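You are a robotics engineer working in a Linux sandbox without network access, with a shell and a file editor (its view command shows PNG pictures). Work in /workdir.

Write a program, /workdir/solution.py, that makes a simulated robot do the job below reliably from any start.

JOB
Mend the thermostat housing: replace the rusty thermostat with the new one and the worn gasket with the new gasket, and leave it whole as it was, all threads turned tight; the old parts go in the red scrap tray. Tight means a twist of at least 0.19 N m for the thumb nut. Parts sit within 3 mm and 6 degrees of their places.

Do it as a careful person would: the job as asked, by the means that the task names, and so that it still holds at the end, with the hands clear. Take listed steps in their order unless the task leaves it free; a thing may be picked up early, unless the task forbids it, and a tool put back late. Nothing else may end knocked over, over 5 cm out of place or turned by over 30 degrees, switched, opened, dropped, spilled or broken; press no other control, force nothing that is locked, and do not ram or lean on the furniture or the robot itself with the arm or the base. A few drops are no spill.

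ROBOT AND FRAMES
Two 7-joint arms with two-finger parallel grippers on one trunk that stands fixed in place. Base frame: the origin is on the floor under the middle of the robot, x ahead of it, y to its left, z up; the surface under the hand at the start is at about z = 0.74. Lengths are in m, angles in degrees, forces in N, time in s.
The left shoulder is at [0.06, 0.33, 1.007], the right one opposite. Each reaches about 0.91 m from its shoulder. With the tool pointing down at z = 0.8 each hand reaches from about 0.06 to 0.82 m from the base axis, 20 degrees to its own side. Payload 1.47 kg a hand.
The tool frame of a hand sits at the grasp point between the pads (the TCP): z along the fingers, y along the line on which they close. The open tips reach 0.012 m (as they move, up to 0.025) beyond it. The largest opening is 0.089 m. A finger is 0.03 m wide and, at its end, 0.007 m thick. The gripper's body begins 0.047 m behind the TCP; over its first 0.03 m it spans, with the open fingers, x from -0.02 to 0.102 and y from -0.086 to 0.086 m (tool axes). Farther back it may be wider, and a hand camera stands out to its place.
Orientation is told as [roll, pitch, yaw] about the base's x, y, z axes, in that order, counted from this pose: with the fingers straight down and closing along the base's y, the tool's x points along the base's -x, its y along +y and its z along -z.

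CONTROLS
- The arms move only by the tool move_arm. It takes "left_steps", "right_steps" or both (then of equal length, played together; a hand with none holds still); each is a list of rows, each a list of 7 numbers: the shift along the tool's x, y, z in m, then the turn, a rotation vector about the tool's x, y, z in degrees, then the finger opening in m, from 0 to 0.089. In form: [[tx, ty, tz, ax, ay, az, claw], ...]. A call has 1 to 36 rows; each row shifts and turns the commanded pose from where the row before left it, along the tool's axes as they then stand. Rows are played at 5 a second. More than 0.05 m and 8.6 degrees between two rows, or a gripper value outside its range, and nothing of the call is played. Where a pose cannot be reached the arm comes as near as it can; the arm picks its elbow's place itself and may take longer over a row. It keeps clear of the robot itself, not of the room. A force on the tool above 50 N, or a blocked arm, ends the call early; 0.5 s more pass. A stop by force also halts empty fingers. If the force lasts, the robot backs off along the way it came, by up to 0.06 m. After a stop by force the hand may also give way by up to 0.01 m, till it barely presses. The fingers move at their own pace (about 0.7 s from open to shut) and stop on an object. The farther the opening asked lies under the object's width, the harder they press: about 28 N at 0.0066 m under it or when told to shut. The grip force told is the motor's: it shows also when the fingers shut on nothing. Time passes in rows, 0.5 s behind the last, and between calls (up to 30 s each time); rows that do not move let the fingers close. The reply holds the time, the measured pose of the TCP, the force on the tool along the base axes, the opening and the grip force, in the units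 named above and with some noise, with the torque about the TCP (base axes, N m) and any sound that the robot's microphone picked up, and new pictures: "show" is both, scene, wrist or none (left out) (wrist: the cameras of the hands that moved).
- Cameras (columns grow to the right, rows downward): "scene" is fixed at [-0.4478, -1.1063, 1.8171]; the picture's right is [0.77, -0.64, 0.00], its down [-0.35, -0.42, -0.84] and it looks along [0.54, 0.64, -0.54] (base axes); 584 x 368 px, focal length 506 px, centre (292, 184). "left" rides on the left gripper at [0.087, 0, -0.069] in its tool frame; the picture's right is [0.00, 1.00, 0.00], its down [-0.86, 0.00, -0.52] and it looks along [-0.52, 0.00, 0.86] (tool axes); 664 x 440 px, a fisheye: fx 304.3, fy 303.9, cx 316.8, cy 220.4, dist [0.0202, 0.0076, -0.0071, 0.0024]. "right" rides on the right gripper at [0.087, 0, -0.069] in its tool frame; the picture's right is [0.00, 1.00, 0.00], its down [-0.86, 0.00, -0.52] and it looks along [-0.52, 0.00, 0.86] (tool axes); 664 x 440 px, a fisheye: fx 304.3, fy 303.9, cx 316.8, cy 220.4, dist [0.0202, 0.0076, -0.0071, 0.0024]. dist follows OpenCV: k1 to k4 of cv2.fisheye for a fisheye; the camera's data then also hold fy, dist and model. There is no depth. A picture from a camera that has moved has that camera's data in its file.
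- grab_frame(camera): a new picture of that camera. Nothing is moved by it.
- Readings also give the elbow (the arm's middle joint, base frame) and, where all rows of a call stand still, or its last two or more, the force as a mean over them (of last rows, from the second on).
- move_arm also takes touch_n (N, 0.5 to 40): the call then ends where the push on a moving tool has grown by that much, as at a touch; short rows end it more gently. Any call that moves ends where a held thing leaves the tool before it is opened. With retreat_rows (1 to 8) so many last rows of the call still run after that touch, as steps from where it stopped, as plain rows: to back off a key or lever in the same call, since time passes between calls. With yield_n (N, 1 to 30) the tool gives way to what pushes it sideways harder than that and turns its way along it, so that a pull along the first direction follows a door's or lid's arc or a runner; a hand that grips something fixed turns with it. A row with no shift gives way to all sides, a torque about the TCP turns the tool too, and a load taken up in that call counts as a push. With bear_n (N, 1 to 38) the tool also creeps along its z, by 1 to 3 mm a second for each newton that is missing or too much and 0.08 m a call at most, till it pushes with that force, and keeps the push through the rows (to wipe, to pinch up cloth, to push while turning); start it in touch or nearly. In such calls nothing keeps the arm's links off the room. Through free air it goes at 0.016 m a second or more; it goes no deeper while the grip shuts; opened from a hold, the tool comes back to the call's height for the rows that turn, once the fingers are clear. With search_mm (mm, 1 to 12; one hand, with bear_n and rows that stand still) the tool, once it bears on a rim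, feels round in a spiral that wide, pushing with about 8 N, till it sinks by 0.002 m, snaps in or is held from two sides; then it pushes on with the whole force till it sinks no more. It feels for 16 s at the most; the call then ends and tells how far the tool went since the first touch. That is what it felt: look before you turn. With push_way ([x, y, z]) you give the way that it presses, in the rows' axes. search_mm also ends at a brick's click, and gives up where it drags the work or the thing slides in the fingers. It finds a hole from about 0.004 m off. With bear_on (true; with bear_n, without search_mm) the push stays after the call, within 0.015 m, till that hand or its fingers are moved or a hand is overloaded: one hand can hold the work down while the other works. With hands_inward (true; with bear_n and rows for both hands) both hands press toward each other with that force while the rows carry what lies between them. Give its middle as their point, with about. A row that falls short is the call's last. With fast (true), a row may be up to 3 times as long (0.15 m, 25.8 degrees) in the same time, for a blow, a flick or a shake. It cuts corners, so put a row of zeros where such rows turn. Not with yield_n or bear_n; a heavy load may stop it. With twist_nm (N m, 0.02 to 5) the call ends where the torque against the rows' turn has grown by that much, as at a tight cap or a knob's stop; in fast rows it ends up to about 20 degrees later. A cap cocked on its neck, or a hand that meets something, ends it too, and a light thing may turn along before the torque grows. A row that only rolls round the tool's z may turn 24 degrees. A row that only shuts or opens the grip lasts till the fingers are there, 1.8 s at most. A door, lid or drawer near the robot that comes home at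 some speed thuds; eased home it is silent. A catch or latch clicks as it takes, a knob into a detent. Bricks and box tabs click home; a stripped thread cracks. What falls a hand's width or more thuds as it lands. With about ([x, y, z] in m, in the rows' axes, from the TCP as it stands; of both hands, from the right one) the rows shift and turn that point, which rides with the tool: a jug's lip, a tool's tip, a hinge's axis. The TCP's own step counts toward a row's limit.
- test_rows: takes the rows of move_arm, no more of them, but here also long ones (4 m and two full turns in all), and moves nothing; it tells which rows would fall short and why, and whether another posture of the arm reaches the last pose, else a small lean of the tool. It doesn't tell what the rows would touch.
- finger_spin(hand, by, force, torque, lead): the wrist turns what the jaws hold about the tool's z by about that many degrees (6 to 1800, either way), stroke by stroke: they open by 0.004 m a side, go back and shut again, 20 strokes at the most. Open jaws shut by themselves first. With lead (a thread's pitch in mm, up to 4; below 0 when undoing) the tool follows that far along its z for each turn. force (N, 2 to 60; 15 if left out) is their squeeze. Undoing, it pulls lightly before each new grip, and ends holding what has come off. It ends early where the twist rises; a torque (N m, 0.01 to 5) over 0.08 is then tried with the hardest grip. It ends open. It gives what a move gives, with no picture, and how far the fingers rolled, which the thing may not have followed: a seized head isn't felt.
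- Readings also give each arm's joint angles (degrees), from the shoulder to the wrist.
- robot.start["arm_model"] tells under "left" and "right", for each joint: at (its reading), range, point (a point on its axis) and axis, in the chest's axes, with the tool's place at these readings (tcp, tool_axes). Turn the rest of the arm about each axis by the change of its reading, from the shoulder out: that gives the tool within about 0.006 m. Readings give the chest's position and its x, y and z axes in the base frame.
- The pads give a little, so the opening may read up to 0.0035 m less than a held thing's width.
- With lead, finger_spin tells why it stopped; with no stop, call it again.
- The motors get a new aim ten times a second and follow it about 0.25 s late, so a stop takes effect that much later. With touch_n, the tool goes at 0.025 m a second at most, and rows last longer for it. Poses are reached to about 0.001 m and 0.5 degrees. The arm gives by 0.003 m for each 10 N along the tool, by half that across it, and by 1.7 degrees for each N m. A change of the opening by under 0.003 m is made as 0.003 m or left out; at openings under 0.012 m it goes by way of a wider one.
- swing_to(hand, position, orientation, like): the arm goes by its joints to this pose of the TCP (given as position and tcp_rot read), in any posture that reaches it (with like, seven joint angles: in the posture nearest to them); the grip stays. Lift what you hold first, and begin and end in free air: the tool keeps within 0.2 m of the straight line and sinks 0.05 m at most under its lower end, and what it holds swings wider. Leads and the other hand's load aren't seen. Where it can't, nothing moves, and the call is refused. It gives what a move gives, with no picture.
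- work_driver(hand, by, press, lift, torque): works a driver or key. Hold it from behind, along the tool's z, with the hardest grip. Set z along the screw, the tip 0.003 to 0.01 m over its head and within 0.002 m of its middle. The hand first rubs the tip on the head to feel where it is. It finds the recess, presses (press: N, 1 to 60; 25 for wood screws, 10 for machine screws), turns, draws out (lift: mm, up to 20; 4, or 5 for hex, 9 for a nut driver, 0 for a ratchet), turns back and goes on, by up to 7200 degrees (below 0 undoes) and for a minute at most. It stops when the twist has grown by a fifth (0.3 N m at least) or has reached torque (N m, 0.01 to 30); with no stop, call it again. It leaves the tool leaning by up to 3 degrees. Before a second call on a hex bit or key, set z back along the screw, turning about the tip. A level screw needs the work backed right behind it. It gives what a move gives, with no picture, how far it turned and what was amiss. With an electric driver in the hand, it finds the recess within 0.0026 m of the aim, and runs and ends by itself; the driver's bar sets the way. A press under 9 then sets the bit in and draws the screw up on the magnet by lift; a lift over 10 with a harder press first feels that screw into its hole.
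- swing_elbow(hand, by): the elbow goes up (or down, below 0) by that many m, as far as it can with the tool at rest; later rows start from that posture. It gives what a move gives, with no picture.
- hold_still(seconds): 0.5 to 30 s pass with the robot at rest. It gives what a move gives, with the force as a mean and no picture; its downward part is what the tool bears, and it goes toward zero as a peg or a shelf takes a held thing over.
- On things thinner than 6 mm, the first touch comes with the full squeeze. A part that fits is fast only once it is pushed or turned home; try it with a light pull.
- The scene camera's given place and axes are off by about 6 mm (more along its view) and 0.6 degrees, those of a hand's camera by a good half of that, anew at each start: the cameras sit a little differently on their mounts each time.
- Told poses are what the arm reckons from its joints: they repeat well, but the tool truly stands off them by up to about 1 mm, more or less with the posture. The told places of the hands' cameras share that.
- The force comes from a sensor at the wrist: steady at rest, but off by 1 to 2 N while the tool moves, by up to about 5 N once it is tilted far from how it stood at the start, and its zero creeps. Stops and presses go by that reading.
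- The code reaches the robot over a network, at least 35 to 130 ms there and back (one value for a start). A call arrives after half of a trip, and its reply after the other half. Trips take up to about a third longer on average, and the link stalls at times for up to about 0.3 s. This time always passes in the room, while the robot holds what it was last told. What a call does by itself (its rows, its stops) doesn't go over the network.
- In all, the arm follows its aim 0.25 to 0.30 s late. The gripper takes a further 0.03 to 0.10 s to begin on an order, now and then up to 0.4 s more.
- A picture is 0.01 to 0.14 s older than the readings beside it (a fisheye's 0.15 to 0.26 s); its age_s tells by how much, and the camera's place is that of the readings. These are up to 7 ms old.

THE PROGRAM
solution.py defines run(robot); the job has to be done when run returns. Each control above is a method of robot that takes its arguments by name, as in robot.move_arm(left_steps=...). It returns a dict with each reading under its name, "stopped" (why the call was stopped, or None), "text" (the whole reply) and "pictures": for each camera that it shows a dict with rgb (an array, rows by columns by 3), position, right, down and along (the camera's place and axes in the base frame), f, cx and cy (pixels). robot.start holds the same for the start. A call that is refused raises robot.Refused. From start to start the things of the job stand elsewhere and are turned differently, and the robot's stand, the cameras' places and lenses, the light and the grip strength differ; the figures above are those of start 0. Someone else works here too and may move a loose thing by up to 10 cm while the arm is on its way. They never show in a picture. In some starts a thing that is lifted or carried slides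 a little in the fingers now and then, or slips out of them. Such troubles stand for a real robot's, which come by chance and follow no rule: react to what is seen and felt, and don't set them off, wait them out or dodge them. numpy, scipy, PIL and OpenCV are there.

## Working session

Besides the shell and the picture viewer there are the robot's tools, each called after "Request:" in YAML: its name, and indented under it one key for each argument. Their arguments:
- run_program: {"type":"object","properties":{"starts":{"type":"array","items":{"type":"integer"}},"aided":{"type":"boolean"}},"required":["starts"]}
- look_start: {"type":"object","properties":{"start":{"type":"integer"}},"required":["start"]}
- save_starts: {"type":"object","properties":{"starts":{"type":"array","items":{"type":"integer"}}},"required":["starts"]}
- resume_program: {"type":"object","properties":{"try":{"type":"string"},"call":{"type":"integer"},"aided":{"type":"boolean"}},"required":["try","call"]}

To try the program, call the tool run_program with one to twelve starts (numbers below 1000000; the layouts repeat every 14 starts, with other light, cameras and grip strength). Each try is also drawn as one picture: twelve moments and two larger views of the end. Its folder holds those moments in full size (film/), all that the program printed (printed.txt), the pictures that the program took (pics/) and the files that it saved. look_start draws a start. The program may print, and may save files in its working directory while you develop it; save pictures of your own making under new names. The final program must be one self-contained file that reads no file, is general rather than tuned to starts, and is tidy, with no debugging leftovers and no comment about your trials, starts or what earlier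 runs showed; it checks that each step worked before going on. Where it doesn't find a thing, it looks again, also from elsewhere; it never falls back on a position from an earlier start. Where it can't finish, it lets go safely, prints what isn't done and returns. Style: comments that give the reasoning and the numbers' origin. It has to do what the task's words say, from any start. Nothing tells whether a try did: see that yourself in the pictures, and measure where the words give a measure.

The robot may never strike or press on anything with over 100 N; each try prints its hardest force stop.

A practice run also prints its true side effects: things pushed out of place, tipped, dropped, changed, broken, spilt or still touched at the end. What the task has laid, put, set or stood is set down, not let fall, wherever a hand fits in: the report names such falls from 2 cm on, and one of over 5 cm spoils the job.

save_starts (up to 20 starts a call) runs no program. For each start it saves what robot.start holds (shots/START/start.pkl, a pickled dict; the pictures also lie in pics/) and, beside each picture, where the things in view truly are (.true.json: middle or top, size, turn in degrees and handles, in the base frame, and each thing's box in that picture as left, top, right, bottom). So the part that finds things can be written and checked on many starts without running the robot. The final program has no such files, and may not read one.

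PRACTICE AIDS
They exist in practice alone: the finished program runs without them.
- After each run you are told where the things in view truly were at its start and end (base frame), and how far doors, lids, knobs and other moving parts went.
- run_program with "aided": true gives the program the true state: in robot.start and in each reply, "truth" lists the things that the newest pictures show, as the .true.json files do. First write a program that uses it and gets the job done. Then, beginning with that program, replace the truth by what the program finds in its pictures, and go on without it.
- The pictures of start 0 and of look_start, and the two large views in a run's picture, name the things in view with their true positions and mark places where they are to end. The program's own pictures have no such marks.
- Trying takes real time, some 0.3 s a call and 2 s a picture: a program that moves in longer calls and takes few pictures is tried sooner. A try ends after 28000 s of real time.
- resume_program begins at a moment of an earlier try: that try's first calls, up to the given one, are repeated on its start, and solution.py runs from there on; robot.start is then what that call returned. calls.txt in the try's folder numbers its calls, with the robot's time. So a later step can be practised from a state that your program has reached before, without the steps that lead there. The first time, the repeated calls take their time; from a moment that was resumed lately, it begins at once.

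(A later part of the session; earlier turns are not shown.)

```bash
cd /workdir; cat runs/016_start6/log.txt | head -200; ls dev dev/src; wc -l dev/src/*
```

```text
quick tool 177.0 z 0.8649 T 0.03 g 17.7 w 0.026 nut (-135.0, 0.834) 
light tool 174.2 z 0.8649 T 0.02 g 17.3 w 0.026 nut (-137.0, 0.834) 
light tool 171.2 z 0.8649 T 0.04 g 17.7 w 0.026 nut (-141.0, 0.834) 
light tool 168.2 z 0.8649 T 0.03 g 17.7 w 0.026 nut (-143.0, 0.834) 
light tool 165.0 z 0.8648 T 0.03 g 17.2 w 0.026 nut (-147.0, 0.834) 
light tool 162.2 z 0.8648 T 0.03 g 17.6 w 0.026 nut (-149.0, 0.834) 
light tool 159.0 z 0.8648 T 0.04 g 17.5 w 0.026 nut (-152.0, 0.834) 
light tool 155.9 z 0.8648 T 0.04 g 18.1 w 0.026 nut (-156.0, 0.834) 
light tool 153.0 z 0.8648 T 0.04 g 17.7 w 0.026 nut (-158.0, 0.834) 
light tool 150.1 z 0.8648 T 0.03 g 17.9 w 0.026 nut (-161.0, 0.834) 
light tool 147.1 z 0.8648 T 0.06 g 17.7 w 0.026 nut (-164.0, 0.834) 
light tool 144.4 z 0.8648 T 0.13 g 17.4 w 0.026 nut (-167.0, 0.834) 
light tool 141.1 z 0.8648 T 0.08 g 18.1 w 0.026 nut (-170.0, 0.834) 
light tool 138.1 z 0.8648 T 0.09 g 17.5 w 0.026 nut (-173.0, 0.834) 
light tool 135.3 z 0.8648 T 0.12 g 17.8 w 0.026 nut (-176.0, 0.834) 
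light tool 132.1 z 0.8647 T 0.12 g 17.5 w 0.026 nut (-179.0, 0.834) 
light tool 129.3 z 0.8648 T 0.11 g 17.3 w 0.0256 nut (-179.0, 0.834) 
light tool 126.3 z 0.8647 T 0.12 g 17.4 w 0.0256 nut (-179.0, 0.834) 
light tool 123.1 z 0.8647 T 0.11 g 17.5 w 0.0256 nut (179.0, 0.834) 
light tool 120.3 z 0.8648 T 0.15 g 17.6 w 0.0256 nut (178.0, 0.834) 
light tool 117.3 z 0.8648 T 0.19 g 17.3 w 0.0256 nut (176.0, 0.834) 
light tool 114.4 z 0.8648 T 0.16 g 17.4 w 0.0256 nut (174.0, 0.834) 
light tool 111.3 z 0.8648 T 0.21 g 17.2 w 0.0256 nut (173.0, 0.834) 
light tool 108.5 z 0.8648 T 0.18 g 17.9 w 0.026 nut (173.0, 0.834) 
light tool 105.2 z 0.8647 T 0.14 g 17.2 w 0.026 nut (172.0, 0.834) 
light tool 102.2 z 0.8647 T 0.14 g 17.7 w 0.026 nut (172.0, 0.834) 
light tool 99.2 z 0.8647 T 0.1 g 17.2 w 0.026 nut (172.0, 0.834) 
hard tool 99.1 z 0.8647 T 0.06 g 26.9 w 0.0256 nut (172.0, 0.834) 
hard tool 96.4 z 0.8647 T 0.16 g 27.5 w 0.0256 nut (172.0, 0.834) 
hard tool 93.4 z 0.8646 T 0.22 g 27.4 w 0.0256 nut (172.0, 0.834) 
hard tool 90.5 z 0.8646 T 0.24 g 27.4 w 0.0256 nut (171.0, 0.834) 
hard tool 87.7 z 0.8646 T 0.3 g 27.5 w 0.0256 nut (169.0, 0.834) 
hard tool 84.6 z 0.8645 T 0.3 g 27.6 w 0.0256 nut (168.0, 0.834) 
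hard tool 81.4 z 0.8646 T 0.27 g 27.6 w 0.026 nut (167.0, 0.834) 
back tool 82.6 z 0.8646 T -0.14 g 27.4 w 0.026 nut  
twist0.2 tool 81.9 z 0.8645 T -0.18 g 27.7 w 0.026 nut (167.0, 0.834) stopped in row 3 (left hand): the torque grew by the amount asked; the commanded pose is now the measured one
back tool 83.9 z 0.8645 T -0.15 g 28.1 w 0.0256 nut  
twist0.25 tool 83.7 z 0.8645 T -0.12 g 27.5 w 0.0256 nut (167.0, 0.834) stopped in row 3 (left hand): the torque grew by the amount asked; the commanded pose is now the measured one
back tool 85.4 z 0.8645 T -0.18 g 27.8 w 0.0256 nut  
twist0.3 tool 84.8 z 0.8645 T -0.12 g 27.9 w 0.0256 nut (167.0, 0.834) stopped in row 3 (left hand): the torque grew by the amount asked; the commanded pose is now the measured one
back tool 86.6 z 0.8645 T -0.16 g 27.7 w 0.0256 nut  
twist0.35 tool 84.7 z 0.8645 T -0.17 g 27.4 w 0.0256 nut (167.0, 0.834) stopped in row 3 (left hand): the torque grew by the amount asked; the commanded pose is now the measured one
open tool 84.7 z 0.8645 T 0.0 g 0.0 w 0.0344 nut  
rewind tool -34.9 z 0.866 T -0.05 g 0.0 w 0.0344 nut  
shut tool -34.9 z 0.8654 T 0.01 g 27.9 w 0.026 nut (167.0, 0.834) 
8deg tool -98.5 z 0.8646 T 0.31 g 28.2 w 0.0256 nut (165.0, 0.834) 
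24deg tool 165.2 z 0.8648 T 0.24 g 28.0 w 0.026 nut (163.0, 0.834) 
spin 0.25 (163.0, 0.834) ['t: 864.9', 'fingers rolled: 1.0', 'strokes: 2', 'stopped: the twist at the wrist rose to the torque asked for']
spin 0.3 (163.0, 0.834) ['t: 877.3', 'fingers rolled: 1.0', 'strokes: 2', 'stopped: the twist at the wrist rose to the torque asked for']
spin 0.5 (163.0, 0.834) ['t: 884.9', 'fingers rolled: 60.0', 'strokes: 1']
dev:
base.py
build.sh
devtail.py
dims.py
dv.py
fake.py
geo.py
lg.sh
lib.py
maps.py
mk.sh
mont.py
mounts.pkl
old
src
t1.py
t10.py
t11.py
t12.py
t13.py
t14.py
t15.py
t16.py
t17.py
t18.py
t19.py
t2.py
t3.py
t4.py
t5.py
t6.py
t7.py
t8.py
t9.py

dev/src:
00_head.py
10_shapes.py
15_models.py
17_gripper.py
20_view.py
25_fit.py
30_hand.py
35_parts.py
40_bench.py
45_moves.py
50_job.py
90_run.py
   78 dev/src/00_head.py
  144 dev/src/10_shapes.py
   54 dev/src/15_models.py
   37 dev/src/17_gripper.py
   94 dev/src/20_view.py
  189 dev/src/25_fit.py
  180 dev/src/30_hand.py
   97 dev/src/35_parts.py
  124 dev/src/40_bench.py
  138 dev/src/45_moves.py
  359 dev/src/50_job.py
    4 dev/src/90_run.py
 1498 total
```

```bash
cd /workdir; cat solution.py | tail -90
```

```text
import numpy as np
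def run(robot):
    out=open('log.txt','w',buffering=1); h='left'; W=[0.0227]
    def yaw():
        r=robot.grab_frame(camera=h); t=[t for t in r['truth'] if t['name']=='thumb nut' and 'centre' in t]; t=min(t,key=lambda t:t['centre'][1]); return t['yaw'],t['centre'][2]
    def mv(rows,tag,look=True,**k):
        r=robot.move_arm(left_steps=[[*x,W[0]] for x in rows],**k)
        print(tag,'tool',r['left_tcp_rot'][2],'z',r['left_position'][2],'T',r['left_torque'][2],'g',r['left_gripper_force'],'w',r['left_width'],'nut',yaw() if look else '',(r['stopped'] or '')[:150],file=out); return r
    roll=lambda a,n=1:[[0,0,1.25e-3*a/360,0,0,a]]*n
    mv(roll(20,6),'quick')
    for i in range(26): mv(roll(3),'light')
    W[0]=0.0157; mv(roll(0),'hard')
    for i in range(6): mv(roll(3),'hard')
    for nm in(0.2,0.25,0.3,0.35): mv([[0,0,0,0,0,-2]],'back',False); mv([[0,0,0,0,0,1.5]]*12,f'twist{nm}',twist_nm=nm)
    W[0]=0.034; mv(roll(0),'open',False); mv([[0,0,0,0,0,-20]]*12,'rewind',False); W[0]=0.0; mv(roll(0),'shut')
    mv([[0,0,0,0,0,8]]*8,'8deg'); mv([[0,0,0,0,0,24]]*4,'24deg')
    for tq in(0.25,0.3,0.5):
        r=robot.finger_spin(hand=h,by=60,force=60,torque=tq,lead=1.25); print('spin',tq,yaw(),[l for l in r['text'].split('\n') if not l.startswith(('left_','right','chest'))],file=out)
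```

```bash
cd /workdir; cat dev/src/00_head.py dev/src/10_shapes.py dev/src/15_models.py dev/src/17_gripper.py
```

```text
from collections import namedtuple
from functools import lru_cache

import cv2
import numpy as np
from scipy.spatial import ConvexHull
from scipy.spatial.transform import Rotation

MM = 0.001
BENCH = 0.74  # height of the bench top, from the job's description
X, Y, Z = np.eye(3)


class Trouble(Exception):
    """A step that could not be done; the text says why."""


class Mishap(Trouble):
    """A step that went wrong in a way that another try may mend."""


# ---------------------------------------------------------------------------
# Poses: 4 x 4 matrices, lengths in m, angles in degrees
# ---------------------------------------------------------------------------

def unit(v):
    return v / (np.linalg.norm(v, axis=-1, keepdims=True) + 1e-12)


def turn(vector):
    return Rotation.from_rotvec(vector, degrees=True).as_matrix()


def turn_vector(matrix):
    return Rotation.from_matrix(matrix).as_rotvec(degrees=True)


def pose(place=(0, 0, 0), axes=None):
    result = np.eye(4)
    result[:3, 3] = place
    if axes is not None:
        result[:3, :3] = axes
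    return result


def inverse(frame):
    return pose(-frame[:3, :3].T @ frame[:3, 3], frame[:3, :3].T)


def carry_points(frame, points):
    return points @ frame[:3, :3].T + frame[:3, 3]


def shifted(frame, by):
    return pose(frame[:3, 3] + by, frame[:3, :3])


def angle_between(a, b):
    return np.degrees(np.arctan2(np.linalg.norm(np.cross(a, b)), np.dot(a, b)))


def swing_between(a, b):
    """The rotation vector of the shortest turn that takes direction a to b."""
    return unit(np.cross(a, b)) * angle_between(a, b)


def nudged(frame, change, about):
    """frame shifted by change[:3] and turned by change[3:], along and about the axes of `about`."""
    return about @ pose(change[:3], turn(change[3:])) @ inverse(about) @ frame


def spun(yaw, place=(0, 0, 0)):
    return pose(place, turn(Z * yaw))


def apart(frame, other):
    """How far two poses differ, in m and in degrees."""
    return np.linalg.norm((frame - other)[:3, 3]), np.linalg.norm(turn_vector(frame[:3, :3].T @ other[:3, :3]))


# ---------------------------------------------------------------------------
# Shapes: every thing is a few convex pieces, given in mm
# ---------------------------------------------------------------------------

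def ring(radius, x=0.0, y=0.0, corners=32):
    a = np.arange(corners) * 2 * np.pi / corners
    return np.column_stack([x + radius * np.cos(a), y + radius * np.sin(a)])


def level(outline, z):
    return np.column_stack([outline, np.full(len(outline), z)])


def prism(outline, low, high):
    return np.vstack([level(outline, low), level(outline, high)])


def box(xs, ys, zs):
    return np.array([(x, y, z) for x in xs for y in ys for z in zs], float)


def rounded(half_x, half_y, radius):
    return np.vstack([ring(radius, sx * (half_x - radius), sy * (half_y - radius), 16)
                      for sx in (-1, 1) for sy in (-1, 1)])


class Piece:
    """The convex hull of some points, less round holes (x, y, radius) along z.

    A piece without a colour is only roughly known: it hides things and is kept
    clear of, but its edges are not looked for."""

    def __init__(self, points, colour=None, holes=()):
        self.points = np.asarray(points, float) * MM
        self.colour = colour
        self.holes = np.array(holes, float).reshape(-1, 3) * MM
        self.hull = ConvexHull(self.points)
        self.planes = np.unique(self.hull.equations.round(7), axis=0)
        self.middle = (self.points.min(0) + self.points.max(0)) / 2
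        self.radius = np.linalg.norm(self.points - self.middle, axis=1).max()

    def gap(self, points):
        """How far points lie outside (never overrated); below 0 inside."""
        return (points @ self.planes[:, :3].T + self.planes[:, 3]).max(1)

    def hides(self, points, eye):
        """Which of the points this piece covers as seen from eye."""
        ray = eye - points
        near = np.linalg.norm(np.cross(unit(ray), self.middle - points), axis=1) < self.radius
        start, ray = points[near], ray[near]
        # 0.1 mm of slack keeps a point on the surface from hiding itself.
        depth = start @ self.planes[:, :3].T + self.planes[:, 3] + 0.1 * MM
        rate = ray @ self.planes[:, :3].T
        reach = -depth / np.where(np.abs(rate) < 1e-12, 1e-12, rate)
        enter = np.where(rate <= -1e-12, reach, 0).max(1, initial=0)
        leave = np.where(rate > -1e-12, reach, 1).min(1, initial=1)
        hit = enter < leave
        for x, y, radius in self.holes:
            ends = [start[:, :2] + t[:, None] * ray[:, :2] - (x, y) for t in (enter, leave)]
            hit &= np.maximum(*(np.linalg.norm(e, axis=1) for e in ends)) > radius + 0.1 * MM
        near[near] = hit
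        return near

    def edges(self, step):
        """Rows of: point on an edge, its direction, the normals of its two faces, length."""
        rows = []
        normals = self.hull.equations[:, :3]
        for face, neighbours in enumerate(self.hull.neighbors):
            for corner, other in enumerate(neighbours):
                if other > face and normals[face] @ normals[other] < 0.9999:
                    a, b = self.points[np.delete(self.hull.simplices[face], corner)]
                    length = np.linalg.norm(b - a)
                    count = max(1, round(length / step))
                    rows += [[*(a + (b - a) * (k + 0.5) / count), *unit(b - a),
                              *normals[face], *normals[other], length / count] for k in range(count)]
        for x, y, radius in self.holes:
            count = max(16, round(2 * np.pi * radius / step))
            for out in level(ring(1, corners=count), 0):
                for z, side in ((self.points[:, 2].min(), -1), (self.points[:, 2].max(), 1)):
                    rows.append([*((x, y, z) + radius * out), *np.cross(Z, out),
                                 *(side * Z), *-out, 2 * np.pi * radius / count])
        return np.array(rows)


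# Edge points that a camera sees, in the thing's frame. out points across the
# edge, away from the thing; rim marks the edges with background behind them.
Edges = namedtuple("Edges", "point out length colour rim")


def pick_edges(edges, which):
    return Edges(*(field[which] for field in edges))


class Shape:
    def __init__(self, pieces, step=2.5, creases=True):
        self.pieces, self.creases = pieces, creases
        self.points = np.vstack([piece.points for piece in pieces])
        self.middle = (self.points.min(0) + self.points.max(0)) / 2
        self.radius = np.linalg.norm(self.points - self.middle, axis=1).max()
        self.wire = np.vstack([self.points] + [piece.edges(6 * MM)[:, :3] for piece in pieces])
        rows, colours = [np.zeros((0, 13))], []
        for piece in pieces:
            if piece.colour:
                found = piece.edges(step * MM)
                # Where pieces of one colour join there is no edge to be seen.
                for other in pieces:
                    if other is not piece and other.colour == piece.colour:
                        found = found[other.gap(found[:, :3]) > 0.05 * MM]
                rows.append(found)
                colours += [piece.colour] * len(found)
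        self.rows, self.colours = np.vstack(rows), np.array(colours)

    def gap(self, points):
        """How near the nearest of the points comes; more than 3 cm is told as 3 cm."""
        near = points[np.linalg.norm(points - self.middle, axis=1) < self.radius + 0.03]
        return min(piece.gap(near).min(initial=0.03) for piece in self.pieces)

    def hides(self, points, eye):
        return np.any([piece.hides(points, eye) for piece in self.pieces], axis=0)

    def seen_from(self, eye):
        point, along, one, two = (self.rows[:, k:k + 3] for k in (0, 3, 6, 9))
        sight = eye - point
        facing = [(normal * sight).sum(1) > 0 for normal in (one, two)]
        rim = facing[0] != facing[1]
        # Faces that meet at over 30 degrees make a crease; the rest are facets of a curve.
        shown = rim | (facing[0] & facing[1] & ((one * two).sum(1) < 0.87) & self.creases)
        shown[shown] = ~self.hides(point[shown], eye)
        out = unit(np.cross(along, sight))
        out *= np.where((out * (one + two)).sum(1) < 0, -1, 1)[:, None]
        length = self.rows[:, 12] * np.linalg.norm(np.cross(along, unit(sight)), axis=1)
        return pick_edges(Edges(point, out, length, self.colours, rim), shown)


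def clearance(shape, frame, others):
    """The least gap to others, a list of (shape, frame). Where convex pieces meet, an edge of one enters the other."""
    gaps = [0.03]
    for other, where in others:
        into = inverse(where) @ frame
        if np.linalg.norm(carry_points(into, shape.middle) - other.middle) < shape.radius + other.radius + 0.03:
            gaps += [other.gap(carry_points(into, shape.wire)), shape.gap(carry_points(inverse(into), other.wire))]
    return min(gaps)


# The sizes below were measured in pictures of the hand cameras. The housing's
# origin is on the bench under its bore, a part's in the middle of its underside;
# in place, all have the housing's axes: studs along y, spout toward x.
STUD = 54


def flange(inset=0.0):
    return np.vstack([ring(38 - inset, corners=48), ring(15 - inset, 0, STUD), ring(15 - inset, 0, -STUD)])


def lathe(*steps):
    return np.vstack([level(ring(radius), z) for radius, z in steps])


def pipe(radius, stations, colour):
    """A bent pipe through stations (x, z, lean from upright)."""
    circles = [level(ring(radius), 0) @ turn(Y * lean).T + (x, 0, z) for x, z, lean in stations]
    return [Piece(np.vstack(pair), colour) for pair in zip(circles, circles[1:])]


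def gasket_shape(colour):
    holes = [(0, STUD, 5), (0, -STUD, 5), (0, 0, 25.3)]
    return Shape([Piece(prism(flange(0.4), 0, 3.6), colour, holes)]
                 + [Piece(box((s * near, s * 55.6), (-8.7, 8.7), (0, high)), colour)
                    for s in (-1, 1) for near, high in ((30, 3.6), (47.2, 11.3))])


def thermostat_shape(metal, dome):
    return Shape([Piece(prism(ring(26.35, corners=48), 26.5, 29), metal),
                  Piece(lathe((17.1, 29), (13, 32.5), (7, 34.5)), dome),
                  Piece(np.vstack([box((-6, 6), (-21, 21), (29,)), box((-6, 6), (-11, 11), (46.4,))]), metal),
                  Piece(prism(ring(15), 0, 26.5))], step=1.5)


HOUSING = Shape(
    [Piece(prism(rounded(62.2, 105.2, 8.8), 0, 7.1), "black"),
     Piece(prism(flange(), 52, 63.2), "grey", [(0, 0, 28)]),
     Piece(prism(ring(34), 7, 60)),
     Piece(box((-5, 5), (-64, 64), (7, 52))),
     Piece(box((-65, 65), (-12, 12), (18, 42)))]
    + [Piece(prism(ring(3.7, 0, y, 16), 63.2, 86), "grey") for y in (-STUD, STUD)]
    + [Piece(prism(ring(10, x, y, 12), 7, 15)) for x in (-48, 48) for y in (-91, 91)], step=3)
OUTLET = Shape([Piece(prism(flange(), 0.5, 8.7), "grey", [(0, STUD, 4.9), (0, -STUD, 4.9)]),
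                Piece(lathe((29.2, 8.7), (29.2, 17), (27, 25), (17, 33)))]
               + pipe(17, [(0, 25, 0), (0, 47, 0), (3, 53.8, 47), (31.8, 80.6, 47)], "grey"))
NUT = Shape([Piece(prism(ring(9), 0, 20.8), "brass"), Piece(prism(ring(12.8), 20.8, 30.5), "black")], step=1.5)
TRAY = Shape([Piece(np.vstack([level(rounded(107, 72, 12), 0), level(rounded(110, 75, 12), 23)]), "red")], step=8)
TRAY_WALLS = Shape([Piece(box((s * 107, s * 110), (-75, 75), (0, 24))) for s in (-1, 1)]
                   + [Piece(box((-110, 110), (s * 72, s * 75), (0, 24))) for s in (-1, 1)])
# The leaflet is a tent card that leans back; its origin is the middle of its front edge.
LEAFLET = Shape([Piece(np.vstack([box((0, 187), (-210, 210), (4,)), box((146,), (-210, 210), (262,))]),
                       "grey")], step=10)


def finger_tip(opening):
    """How far the tips reach beyond the TCP: 12 mm when open, 25 mm when shut, along an arc."""
    return np.interp(opening, (0, 0.02, 0.035, 0.06, 0.075, 0.089), (0.025, 0.025, 0.024, 0.0205, 0.017, 0.012))


def finger_boxes(opening):
    """Corners of the fingers and their links in the tool frame."""
    tip, half = finger_tip(opening) / MM, opening / 2 / MM
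    # From the tip back: half width, thickness, and the stretch that has them.
    stretches = ((15, 7, 0, 18), (15, 11, 18, 38), (19, 19, 38, 55), (19, 34, 55, 72))
    return [box((-x, x), (side * half, side * (half + thick)), (tip - near, tip - far)) * MM
            for side in (-1, 1) for x, thick, near, far in stretches]


@lru_cache
def gripper(opening):
    """All that has to be kept clear: fingers, body (as described), camera and wrist."""
    return Shape([Piece(corners / MM) for corners in finger_boxes(opening)]
                 + [Piece(box((-20, 102), (-86, 86), (-47, -77))),
                    Piece(box((-55, 125), (-86, 86), (-77, -130))),
                    Piece(prism(ring(65, corners=8), -300, -130))])


def open_fingers():
    """The outline of the wide open fingers: blade, pad, and the links that hide the rest."""
    pieces = []
    for s in (-1, 1):
        pieces += [Piece(box((-16.06, 16.06), (s * 45, s * 51.35), (10, -26)), "black"),
                   Piece(box((-13.77, 13.77), (s * 44, s * 45), (10.55, -26)), "black"),
                   Piece(box((-20, 20), (s * 50, s * 64), (-4, -60))),
                   Piece(box((-20, 20), (s * 43, s * 64), (-23, -60)))]
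    return Shape(pieces, step=1, creases=False)


FINGERS = open_fingers()
```

```bash
cd /workdir; cat dev/src/20_view.py dev/src/25_fit.py
```

```text
# ---------------------------------------------------------------------------
# Pictures
# ---------------------------------------------------------------------------

def ramp(value, low, high):
    return np.clip((value - low) / (high - low), 0, 1)


def sample(image, pixels):
    """The image's values at pixels (any shape, last axis column and row)."""
    flat = pixels.reshape(-1, 2).astype(np.float32)
    grid = np.resize(flat, (len(flat) // 1024 + 1, 1024, 2))
    values = cv2.remap(image, grid, None, cv2.INTER_LINEAR, borderMode=cv2.BORDER_REPLICATE)
    return values.reshape(-1, *image.shape[2:])[:len(flat)].reshape(pixels.shape[:-1] + image.shape[2:])


class Mount:
    """How a camera sits on its mount, as a correction to its told pose."""

    def __init__(self, picture, tool):
        self.place = carry_points(inverse(tool), np.array(picture["position"]))
        self.change = np.zeros(6)


class View:
    """A picture of a hand's camera."""

    def __init__(self, picture, mount, tool, opening):
        self.picture, self.mount, self.tool = picture, mount, tool
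        axes = np.array([picture["right"], picture["down"], picture["along"]], float).T
        # The place is reckoned from the TCP's reading, as that is what moves are aimed by.
        self.told = pose(carry_points(tool, mount.place), Rotation.from_matrix(axes).as_matrix())
        self.rgb = cv2.GaussianBlur(picture["rgb"].astype(np.float32), (0, 0), 0.8)
        self.clear = self.find_clear(opening)
        self.colours = self.find_colours()
        # Square roots of brightness: the grain is then about as strong in dark as in light.
        self.tone = np.sqrt(self.rgb)
        # Without the display gamma of 2.2, blur leaves an edge in its place.
        self.light = cv2.GaussianBlur(picture["rgb"].astype(np.float32) ** 2.2, (0, 0), 0.6)

    def camera(self):
        return nudged(self.told, self.mount.change, self.told)

    def project(self, points):
        """Pixels of points of the base frame, by OpenCV's fisheye model."""
        x, y, z = np.moveaxis(carry_points(inverse(self.camera()), points), -1, 0)
        radius = np.hypot(x, y) + 1e-12
        angle = np.arctan2(radius, z)
        k, square = self.picture["dist"], np.minimum(angle, 1.3) ** 2
        bent = angle * (1 + square * (k[0] + square * (k[1] + square * (k[2] + square * k[3])))) / radius
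        return np.stack([self.picture["cx"] + self.picture["f"] * bent * x,
                         self.picture["cy"] + self.picture["fy"] * bent * y], -1)

    def pixel_size(self, point):
        return np.linalg.norm(point - self.told[:3, 3]) / self.picture["f"]

    def find_clear(self, opening):
        """1 where neither the lens's black rim nor the gripper is in the picture."""
        rows, columns = self.rgb.shape[:2]
        clear = np.zeros((rows, columns), np.float32)
        cv2.circle(clear, (round(self.picture["cx"]), round(self.picture["cy"])), round(1.08 * self.picture["f"]), 1, -1)
        clear[:3], clear[-50:], clear[:, :3], clear[:, -3:] = 0, 0, 0, 0
        for corners in [] if opening is None else finger_boxes(opening):
            pixels = self.project(carry_points(self.tool, corners)).round().astype(np.int32)
            cv2.fillConvexPoly(clear, cv2.convexHull(pixels), 0)
        return cv2.erode(clear, np.ones((9, 9)))

    def find_colours(self):
        """For each colour, a map of how much the pixels look like it (0 to 1).

        Light and colour cast differ between cameras, so all is judged against the
        green of the bench, which fills most of any picture. Logarithms of ratios
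        stay the same in a shadow; the 10 added tames the grain of dark pixels."""
        red, green, blue = np.moveaxis(np.log(self.rgb + 10), -1, 0)
        warm, cold, light = red - green, blue - green, (red + green + blue) / 3
        bench = (self.clear > 0) & (warm + cold < -0.25) & (cold < 0.1) & (warm < 0)
        if not bench.any():
            raise Trouble("the bench is not in the picture")
        for _ in range(2):
            middle = [np.median(channel[bench]) for channel in (warm, cold, light)]
            bench = (self.clear > 0) & (np.hypot(warm - middle[0], cold - middle[1]) < 0.12)
        warm, cold, light = warm - middle[0], cold - middle[1], light - middle[2]
        # Measured (warm, cold): grey things (0.18, 0.16), the new gasket (-0.23, 0.52),
        # the tray (1.1, 0.1), brass (0.45, -0.45), wood (0.4, -0.16), rust (0.3 to 0.55, 0).
        thing = np.maximum(ramp(np.hypot(warm, cold), 0.10, 0.20), ramp(-light, 0.8, 1.1))
        grey = thing * ramp(np.hypot(warm - 0.18, cold - 0.16), 0.24, 0.14)
        red = ramp(warm, 0.7, 0.95)
        return {"bench": 1 - thing, "grey": grey, "red": red,
                "black": grey * ramp(light, 0.0, -0.3),
                "blue": ramp(cold - warm, 0.25, 0.55),
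                "brass": ramp(-cold, 0.15, 0.35),
                "rust": thing * (1 - red) * ramp(warm - cold, 0.1, 0.25) * ramp(light, 0.0, -0.3)}


# ---------------------------------------------------------------------------
# Finding a shape in pictures
# ---------------------------------------------------------------------------

RANDOM = np.random.default_rng(0)


def spread_of(across, up, tilt, yaw):
    """How far off a pose may be (mm, mm, degrees, degrees), as three shifts and three turns."""
    return np.array([across * MM, across * MM, up * MM, tilt, tilt, yaw]) + 1e-9


def hidden(points, view, covers):
    """Which points lie behind one of covers, a list of (shape, frame)."""
    result = np.zeros(len(points), bool)
    for shape, frame in covers:
        back = inverse(frame)
        result |= shape.hides(carry_points(back, points), carry_points(back, view.camera()[:3, 3]))
    return result


def visible_edges(shape, frame, view, covers=(), most=400):
    edges = shape.seen_from(carry_points(inverse(frame), view.camera()[:3, 3]))
    shown = np.flatnonzero(~hidden(carry_points(frame, edges.point), view, covers))
    return pick_edges(edges, RANDOM.permutation(shown)[:most])


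def likeness(view, edges, frames, across):
    """For each of frames, how well the picture shows the edges there (at best near 1).

    It compares the places that lie `across` to either side of each edge: the inner
    one should have the piece's colour, the outer one not, and at least they should
    differ. Each colour counts alike, so that a small brass sleeve is missed as much
    as a big black head."""
    if not len(edges.point):
        return np.zeros(len(frames))
    step = max(across, 1.5 * view.pixel_size(carry_points(frames[0], edges.point[0])))
    inner, outer = (view.project((edges.point + side * step * edges.out) @ frames[:, :3, :3].transpose(0, 2, 1)
                                 + frames[:, None, :3, 3]) for side in (-1, 1))
    weight = sample(view.clear, (inner + outer) / 2) * edges.length
    differ = ramp(np.linalg.norm(sample(view.tone, inner) - sample(view.tone, outer), axis=-1), 0.3, 2)

    def mean(values, which):
        # What is mostly out of sight counts for less.
        return (values * weight[:, which]).sum(1) / np.maximum(weight[:, which].sum(1), 0.5 * edges.length[which].sum())

    scores = []
    for colour in sorted(set(edges.colour[edges.rim])):
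        which = edges.rim & (edges.colour == colour)
        inside, outside = (sample(view.colours[colour], pixels[:, which]) for pixels in (inner, outer))
        scores.append(mean(inside * (1 - outside), which))
    return 0.7 * np.mean(scores or [0], axis=0) + 0.3 * mean(differ, slice(None))


def scan(shape, colour, rests, view, xs, ys, covers=(), most=4):
    """The likeliest poses of a shape within the ranges xs and ys, by trying a whole grid.

    rests are the poses that it may have at the origin of the bench."""
    step = shape.radius / 7
    spots = np.stack(np.meshgrid(np.arange(*xs, step), np.arange(*ys, step), [BENCH]), -1).reshape(-1, 3)
    height = Z * np.mean([carry_points(rest, shape.middle)[2] for rest in rests])
    # Only spots are tried that show the colour and have some bare bench round them.
    for name, probes, share in ((colour, level(np.vstack([ring(0.25, corners=5), ring(0.55, corners=9)]), 0), 0.1),
                                ("bench", level(ring(1.15, corners=12), 0), 0.2)):
        pixels = view.project(spots[:, None] + probes * shape.radius + height * (name == colour))
        spots = spots[(sample(view.colours[name], pixels) * sample(view.clear, pixels)).mean(1) > share]
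    spots = spots[~hidden(spots + height, view, covers)]
    # Within a tile the shape is seen from much the same side, so its edges are worked out once.
    tiles = np.floor(spots[:, :2] / max(0.15, 2 * shape.radius)) @ (1, 1000)
    found = []
    for tile in np.unique(tiles):
        for rest in rests:
            frames = np.tile(rest, ((tiles == tile).sum(), 1, 1))
            frames[:, :3, 3] += spots[tiles == tile]
            edges = visible_edges(shape, frames[len(frames) // 2], view, most=80)
            score = likeness(view, edges, frames, 0.6 * step)
            found += [(score[k], frames[k]) for k in np.argsort(-score)[:3]]
    best = []
    for _, frame in sorted(found, key=lambda pair: -pair[0]):
        gaps = [np.linalg.norm(carry_points(frame - other, shape.points), axis=1).mean() for other in best]
        if len(best) < most and min(gaps, default=1) > 0.4 * shape.radius:
            best.append(frame)
    return best


def settle(shape, frame, views, spread, covers=(), about=None, rounds=10):
    """The pose near frame that looks best, by a random search that narrows down.

    The spread counts in the axes of `about`, or else in the base's at the shape's middle."""
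    about = pose(carry_points(frame, shape.middle)) if about is None else about
    edges = [visible_edges(shape, frame, view, covers, 160) for view in views]
    middle, scatter = np.zeros(6), np.eye(6)
    for _ in range(rounds):
        tries = RANDOM.multivariate_normal(middle, scatter, 200)
        tries[0] = middle
        changes = tries * spread
        frames = np.tile(np.eye(4), (len(tries), 1, 1))
        frames[:, :3, :3] = turn(changes[:, 3:])
        frames[:, :3, 3] = changes[:, :3]
        frames = about @ frames @ inverse(about) @ frame
        across = min(np.std(changes[:, :3], axis=0).max() / 2, shape.radius / 12)
        score = np.mean([likeness(v, e, frames, across) for v, e in zip(views, edges)], axis=0)
        best = tries[np.argsort(0.003 * (tries ** 2).sum(1) - score)[:20]]
        middle, scatter = best.mean(0), 0.3 * scatter + np.cov(best.T)
    return nudged(frame, middle * spread, about)


Match = namedtuple("Match", "point pixel normal weight length")


def match_edges(shape, frame, view, covers, reach):
    """Look up to reach pixels to both sides of each edge for the true one."""
    edges = visible_edges(shape, frame, view, covers)
    pixels = view.project(carry_points(frame, edges.point))
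    normal = view.project(carry_points(frame, edges.point + 0.2 * MM * edges.out)) - pixels
    length = edges.length * np.linalg.norm(normal, axis=1) / (0.2 * MM)
    normal = unit(normal)
    offsets = np.arange(-reach - 1, reach + 1.1, 0.5)
    line = pixels[:, None] + offsets[:, None] * normal[:, None]
    tangent = normal[:, None, ::-1] * (1, -1)
    profile = np.mean([sample(view.light, line + k * tangent) for k in (-1, 0, 1)], axis=0)
    # Scaled so that a step counts as it would in view.tone.
    profile *= 0.23 * (profile.mean(1, keepdims=True) + 1) ** -0.77
    slope = np.linalg.norm(profile[:, 2:] - profile[:, :-2], axis=2)
    offsets, rows = offsets[2:-2], np.arange(len(pixels))
    peaks = slope[:, 1:-1] * (slope[:, 1:-1] >= np.maximum(slope[:, :-2], slope[:, 2:]))
    # Of two edges, the nearer is taken unless the other is much sharper.
    at = np.argmax(np.sqrt(peaks) * np.exp(-(offsets / reach) ** 2), axis=1)
    before, top, after = (slope[rows, at + k] for k in range(3))
    offset = offsets[at] + 0.25 * np.clip((after - before) / (2 * top - before - after + 1e-6), -1, 1)
    found = pixels + offset[:, None] * normal
    # A crease within 4 pixels of a rim would be mistaken for it.
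    to_rim = pixels[:, None] - pixels[edges.rim]
    crowded = (np.abs((to_rim * normal[:, None]).sum(2)) < 4) & (np.linalg.norm(to_rim, axis=2) < 7)
    usable = np.minimum(length, 6) * (sample(view.clear, found) > 0.99) * (edges.rim | ~crowded.any(1))
    return Match(edges.point, found, normal, usable * ramp(peaks[rows, at], 0.15, 0.6), usable)


# quality is the share of the edges that lie within a pixel of a true one, and
# likeness how well the colours agree.
Fit = namedtuple("Fit", "frame quality likeness")
# The cameras are off by a good half of 6 mm and 0.6 degrees, more along their view.
MOUNT_SPREAD = spread_of(2, 5, 0.25, 0.25)


def refine(shape, frame, views, spread, covers=(), about=None, reaches=(3, 2, 1.5), finger_views=()):
    """Fit the edges to a fraction of a pixel.

    With finger_views, pictures of the open fingers, the camera's mount is fitted too."""
    about = pose(carry_points(frame, shape.middle)) if about is None else about
    mount = finger_views[0].mount if finger_views else None
    unknown = np.concatenate([np.zeros(6), mount.change / MOUNT_SPREAD if mount else []])

    def sightings(values):
        if mount:
            mount.change = values[6:] * MOUNT_SPREAD
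        where = nudged(frame, values[:6] * spread, about)
        return [(shape, where, view, covers) for view in views] + [(FINGERS, v.tool, v, ()) for v in finger_views]

    def misses(values):
        return np.concatenate([((view.project(carry_points(where, match.point)) - match.pixel) * match.normal).sum(1)
                               for (_, where, view, _), match in zip(sightings(values), matches)])

    for reach in reaches:
        matches = [match_edges(*sighting, reach) for sighting in sightings(unknown)]
        weight = np.concatenate([match.weight for match in matches])
        miss = misses(unknown)
        rates = np.array([(misses(unknown + nudge) - miss) / 0.001 for nudge in 0.001 * np.eye(len(unknown))]).T
        step = np.zeros(len(unknown))
        for _ in range(4):
            # Neighbouring errors are alike, so 20 pixels of edge count as one measurement
            # good to 0.3 pixels. A stray match counts less the farther off it is.
            trust = weight / 20 / 0.3 ** 2 / (1 + ((miss + rates @ step) / (0.5 * reach)) ** 2) ** 2
            step = -np.linalg.solve((rates.T * trust) @ rates + np.eye(len(step)), (rates.T * trust) @ miss + unknown)
        unknown = unknown + step
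    quality = (weight * (np.abs(misses(unknown)) < 1)).sum() / (sum(match.length.sum() for match in matches) + 20)
    fitted = nudged(frame, unknown[:6] * spread, about)
    alike = [likeness(view, visible_edges(shape, fitted, view, covers), fitted[None], MM)[0] for view in views]
    return Fit(fitted, quality, max(alike, default=0))


def align_camera(view):
    """Correct a camera's mount by where it shows its own open fingers; gives the fit's quality."""
    view.mount.change = np.zeros(6)
    seen = settle(FINGERS, view.tool, [view], spread_of(4, 6, 0, 0), about=view.tool, rounds=14)
    view.mount.change[:3] = view.told[:3, :3].T @ (view.tool - seen)[:3, 3]
    return refine(FINGERS, view.tool, [], spread_of(0, 0, 0, 0), reaches=(4, 3, 2, 1.5), finger_views=[view]).quality
```

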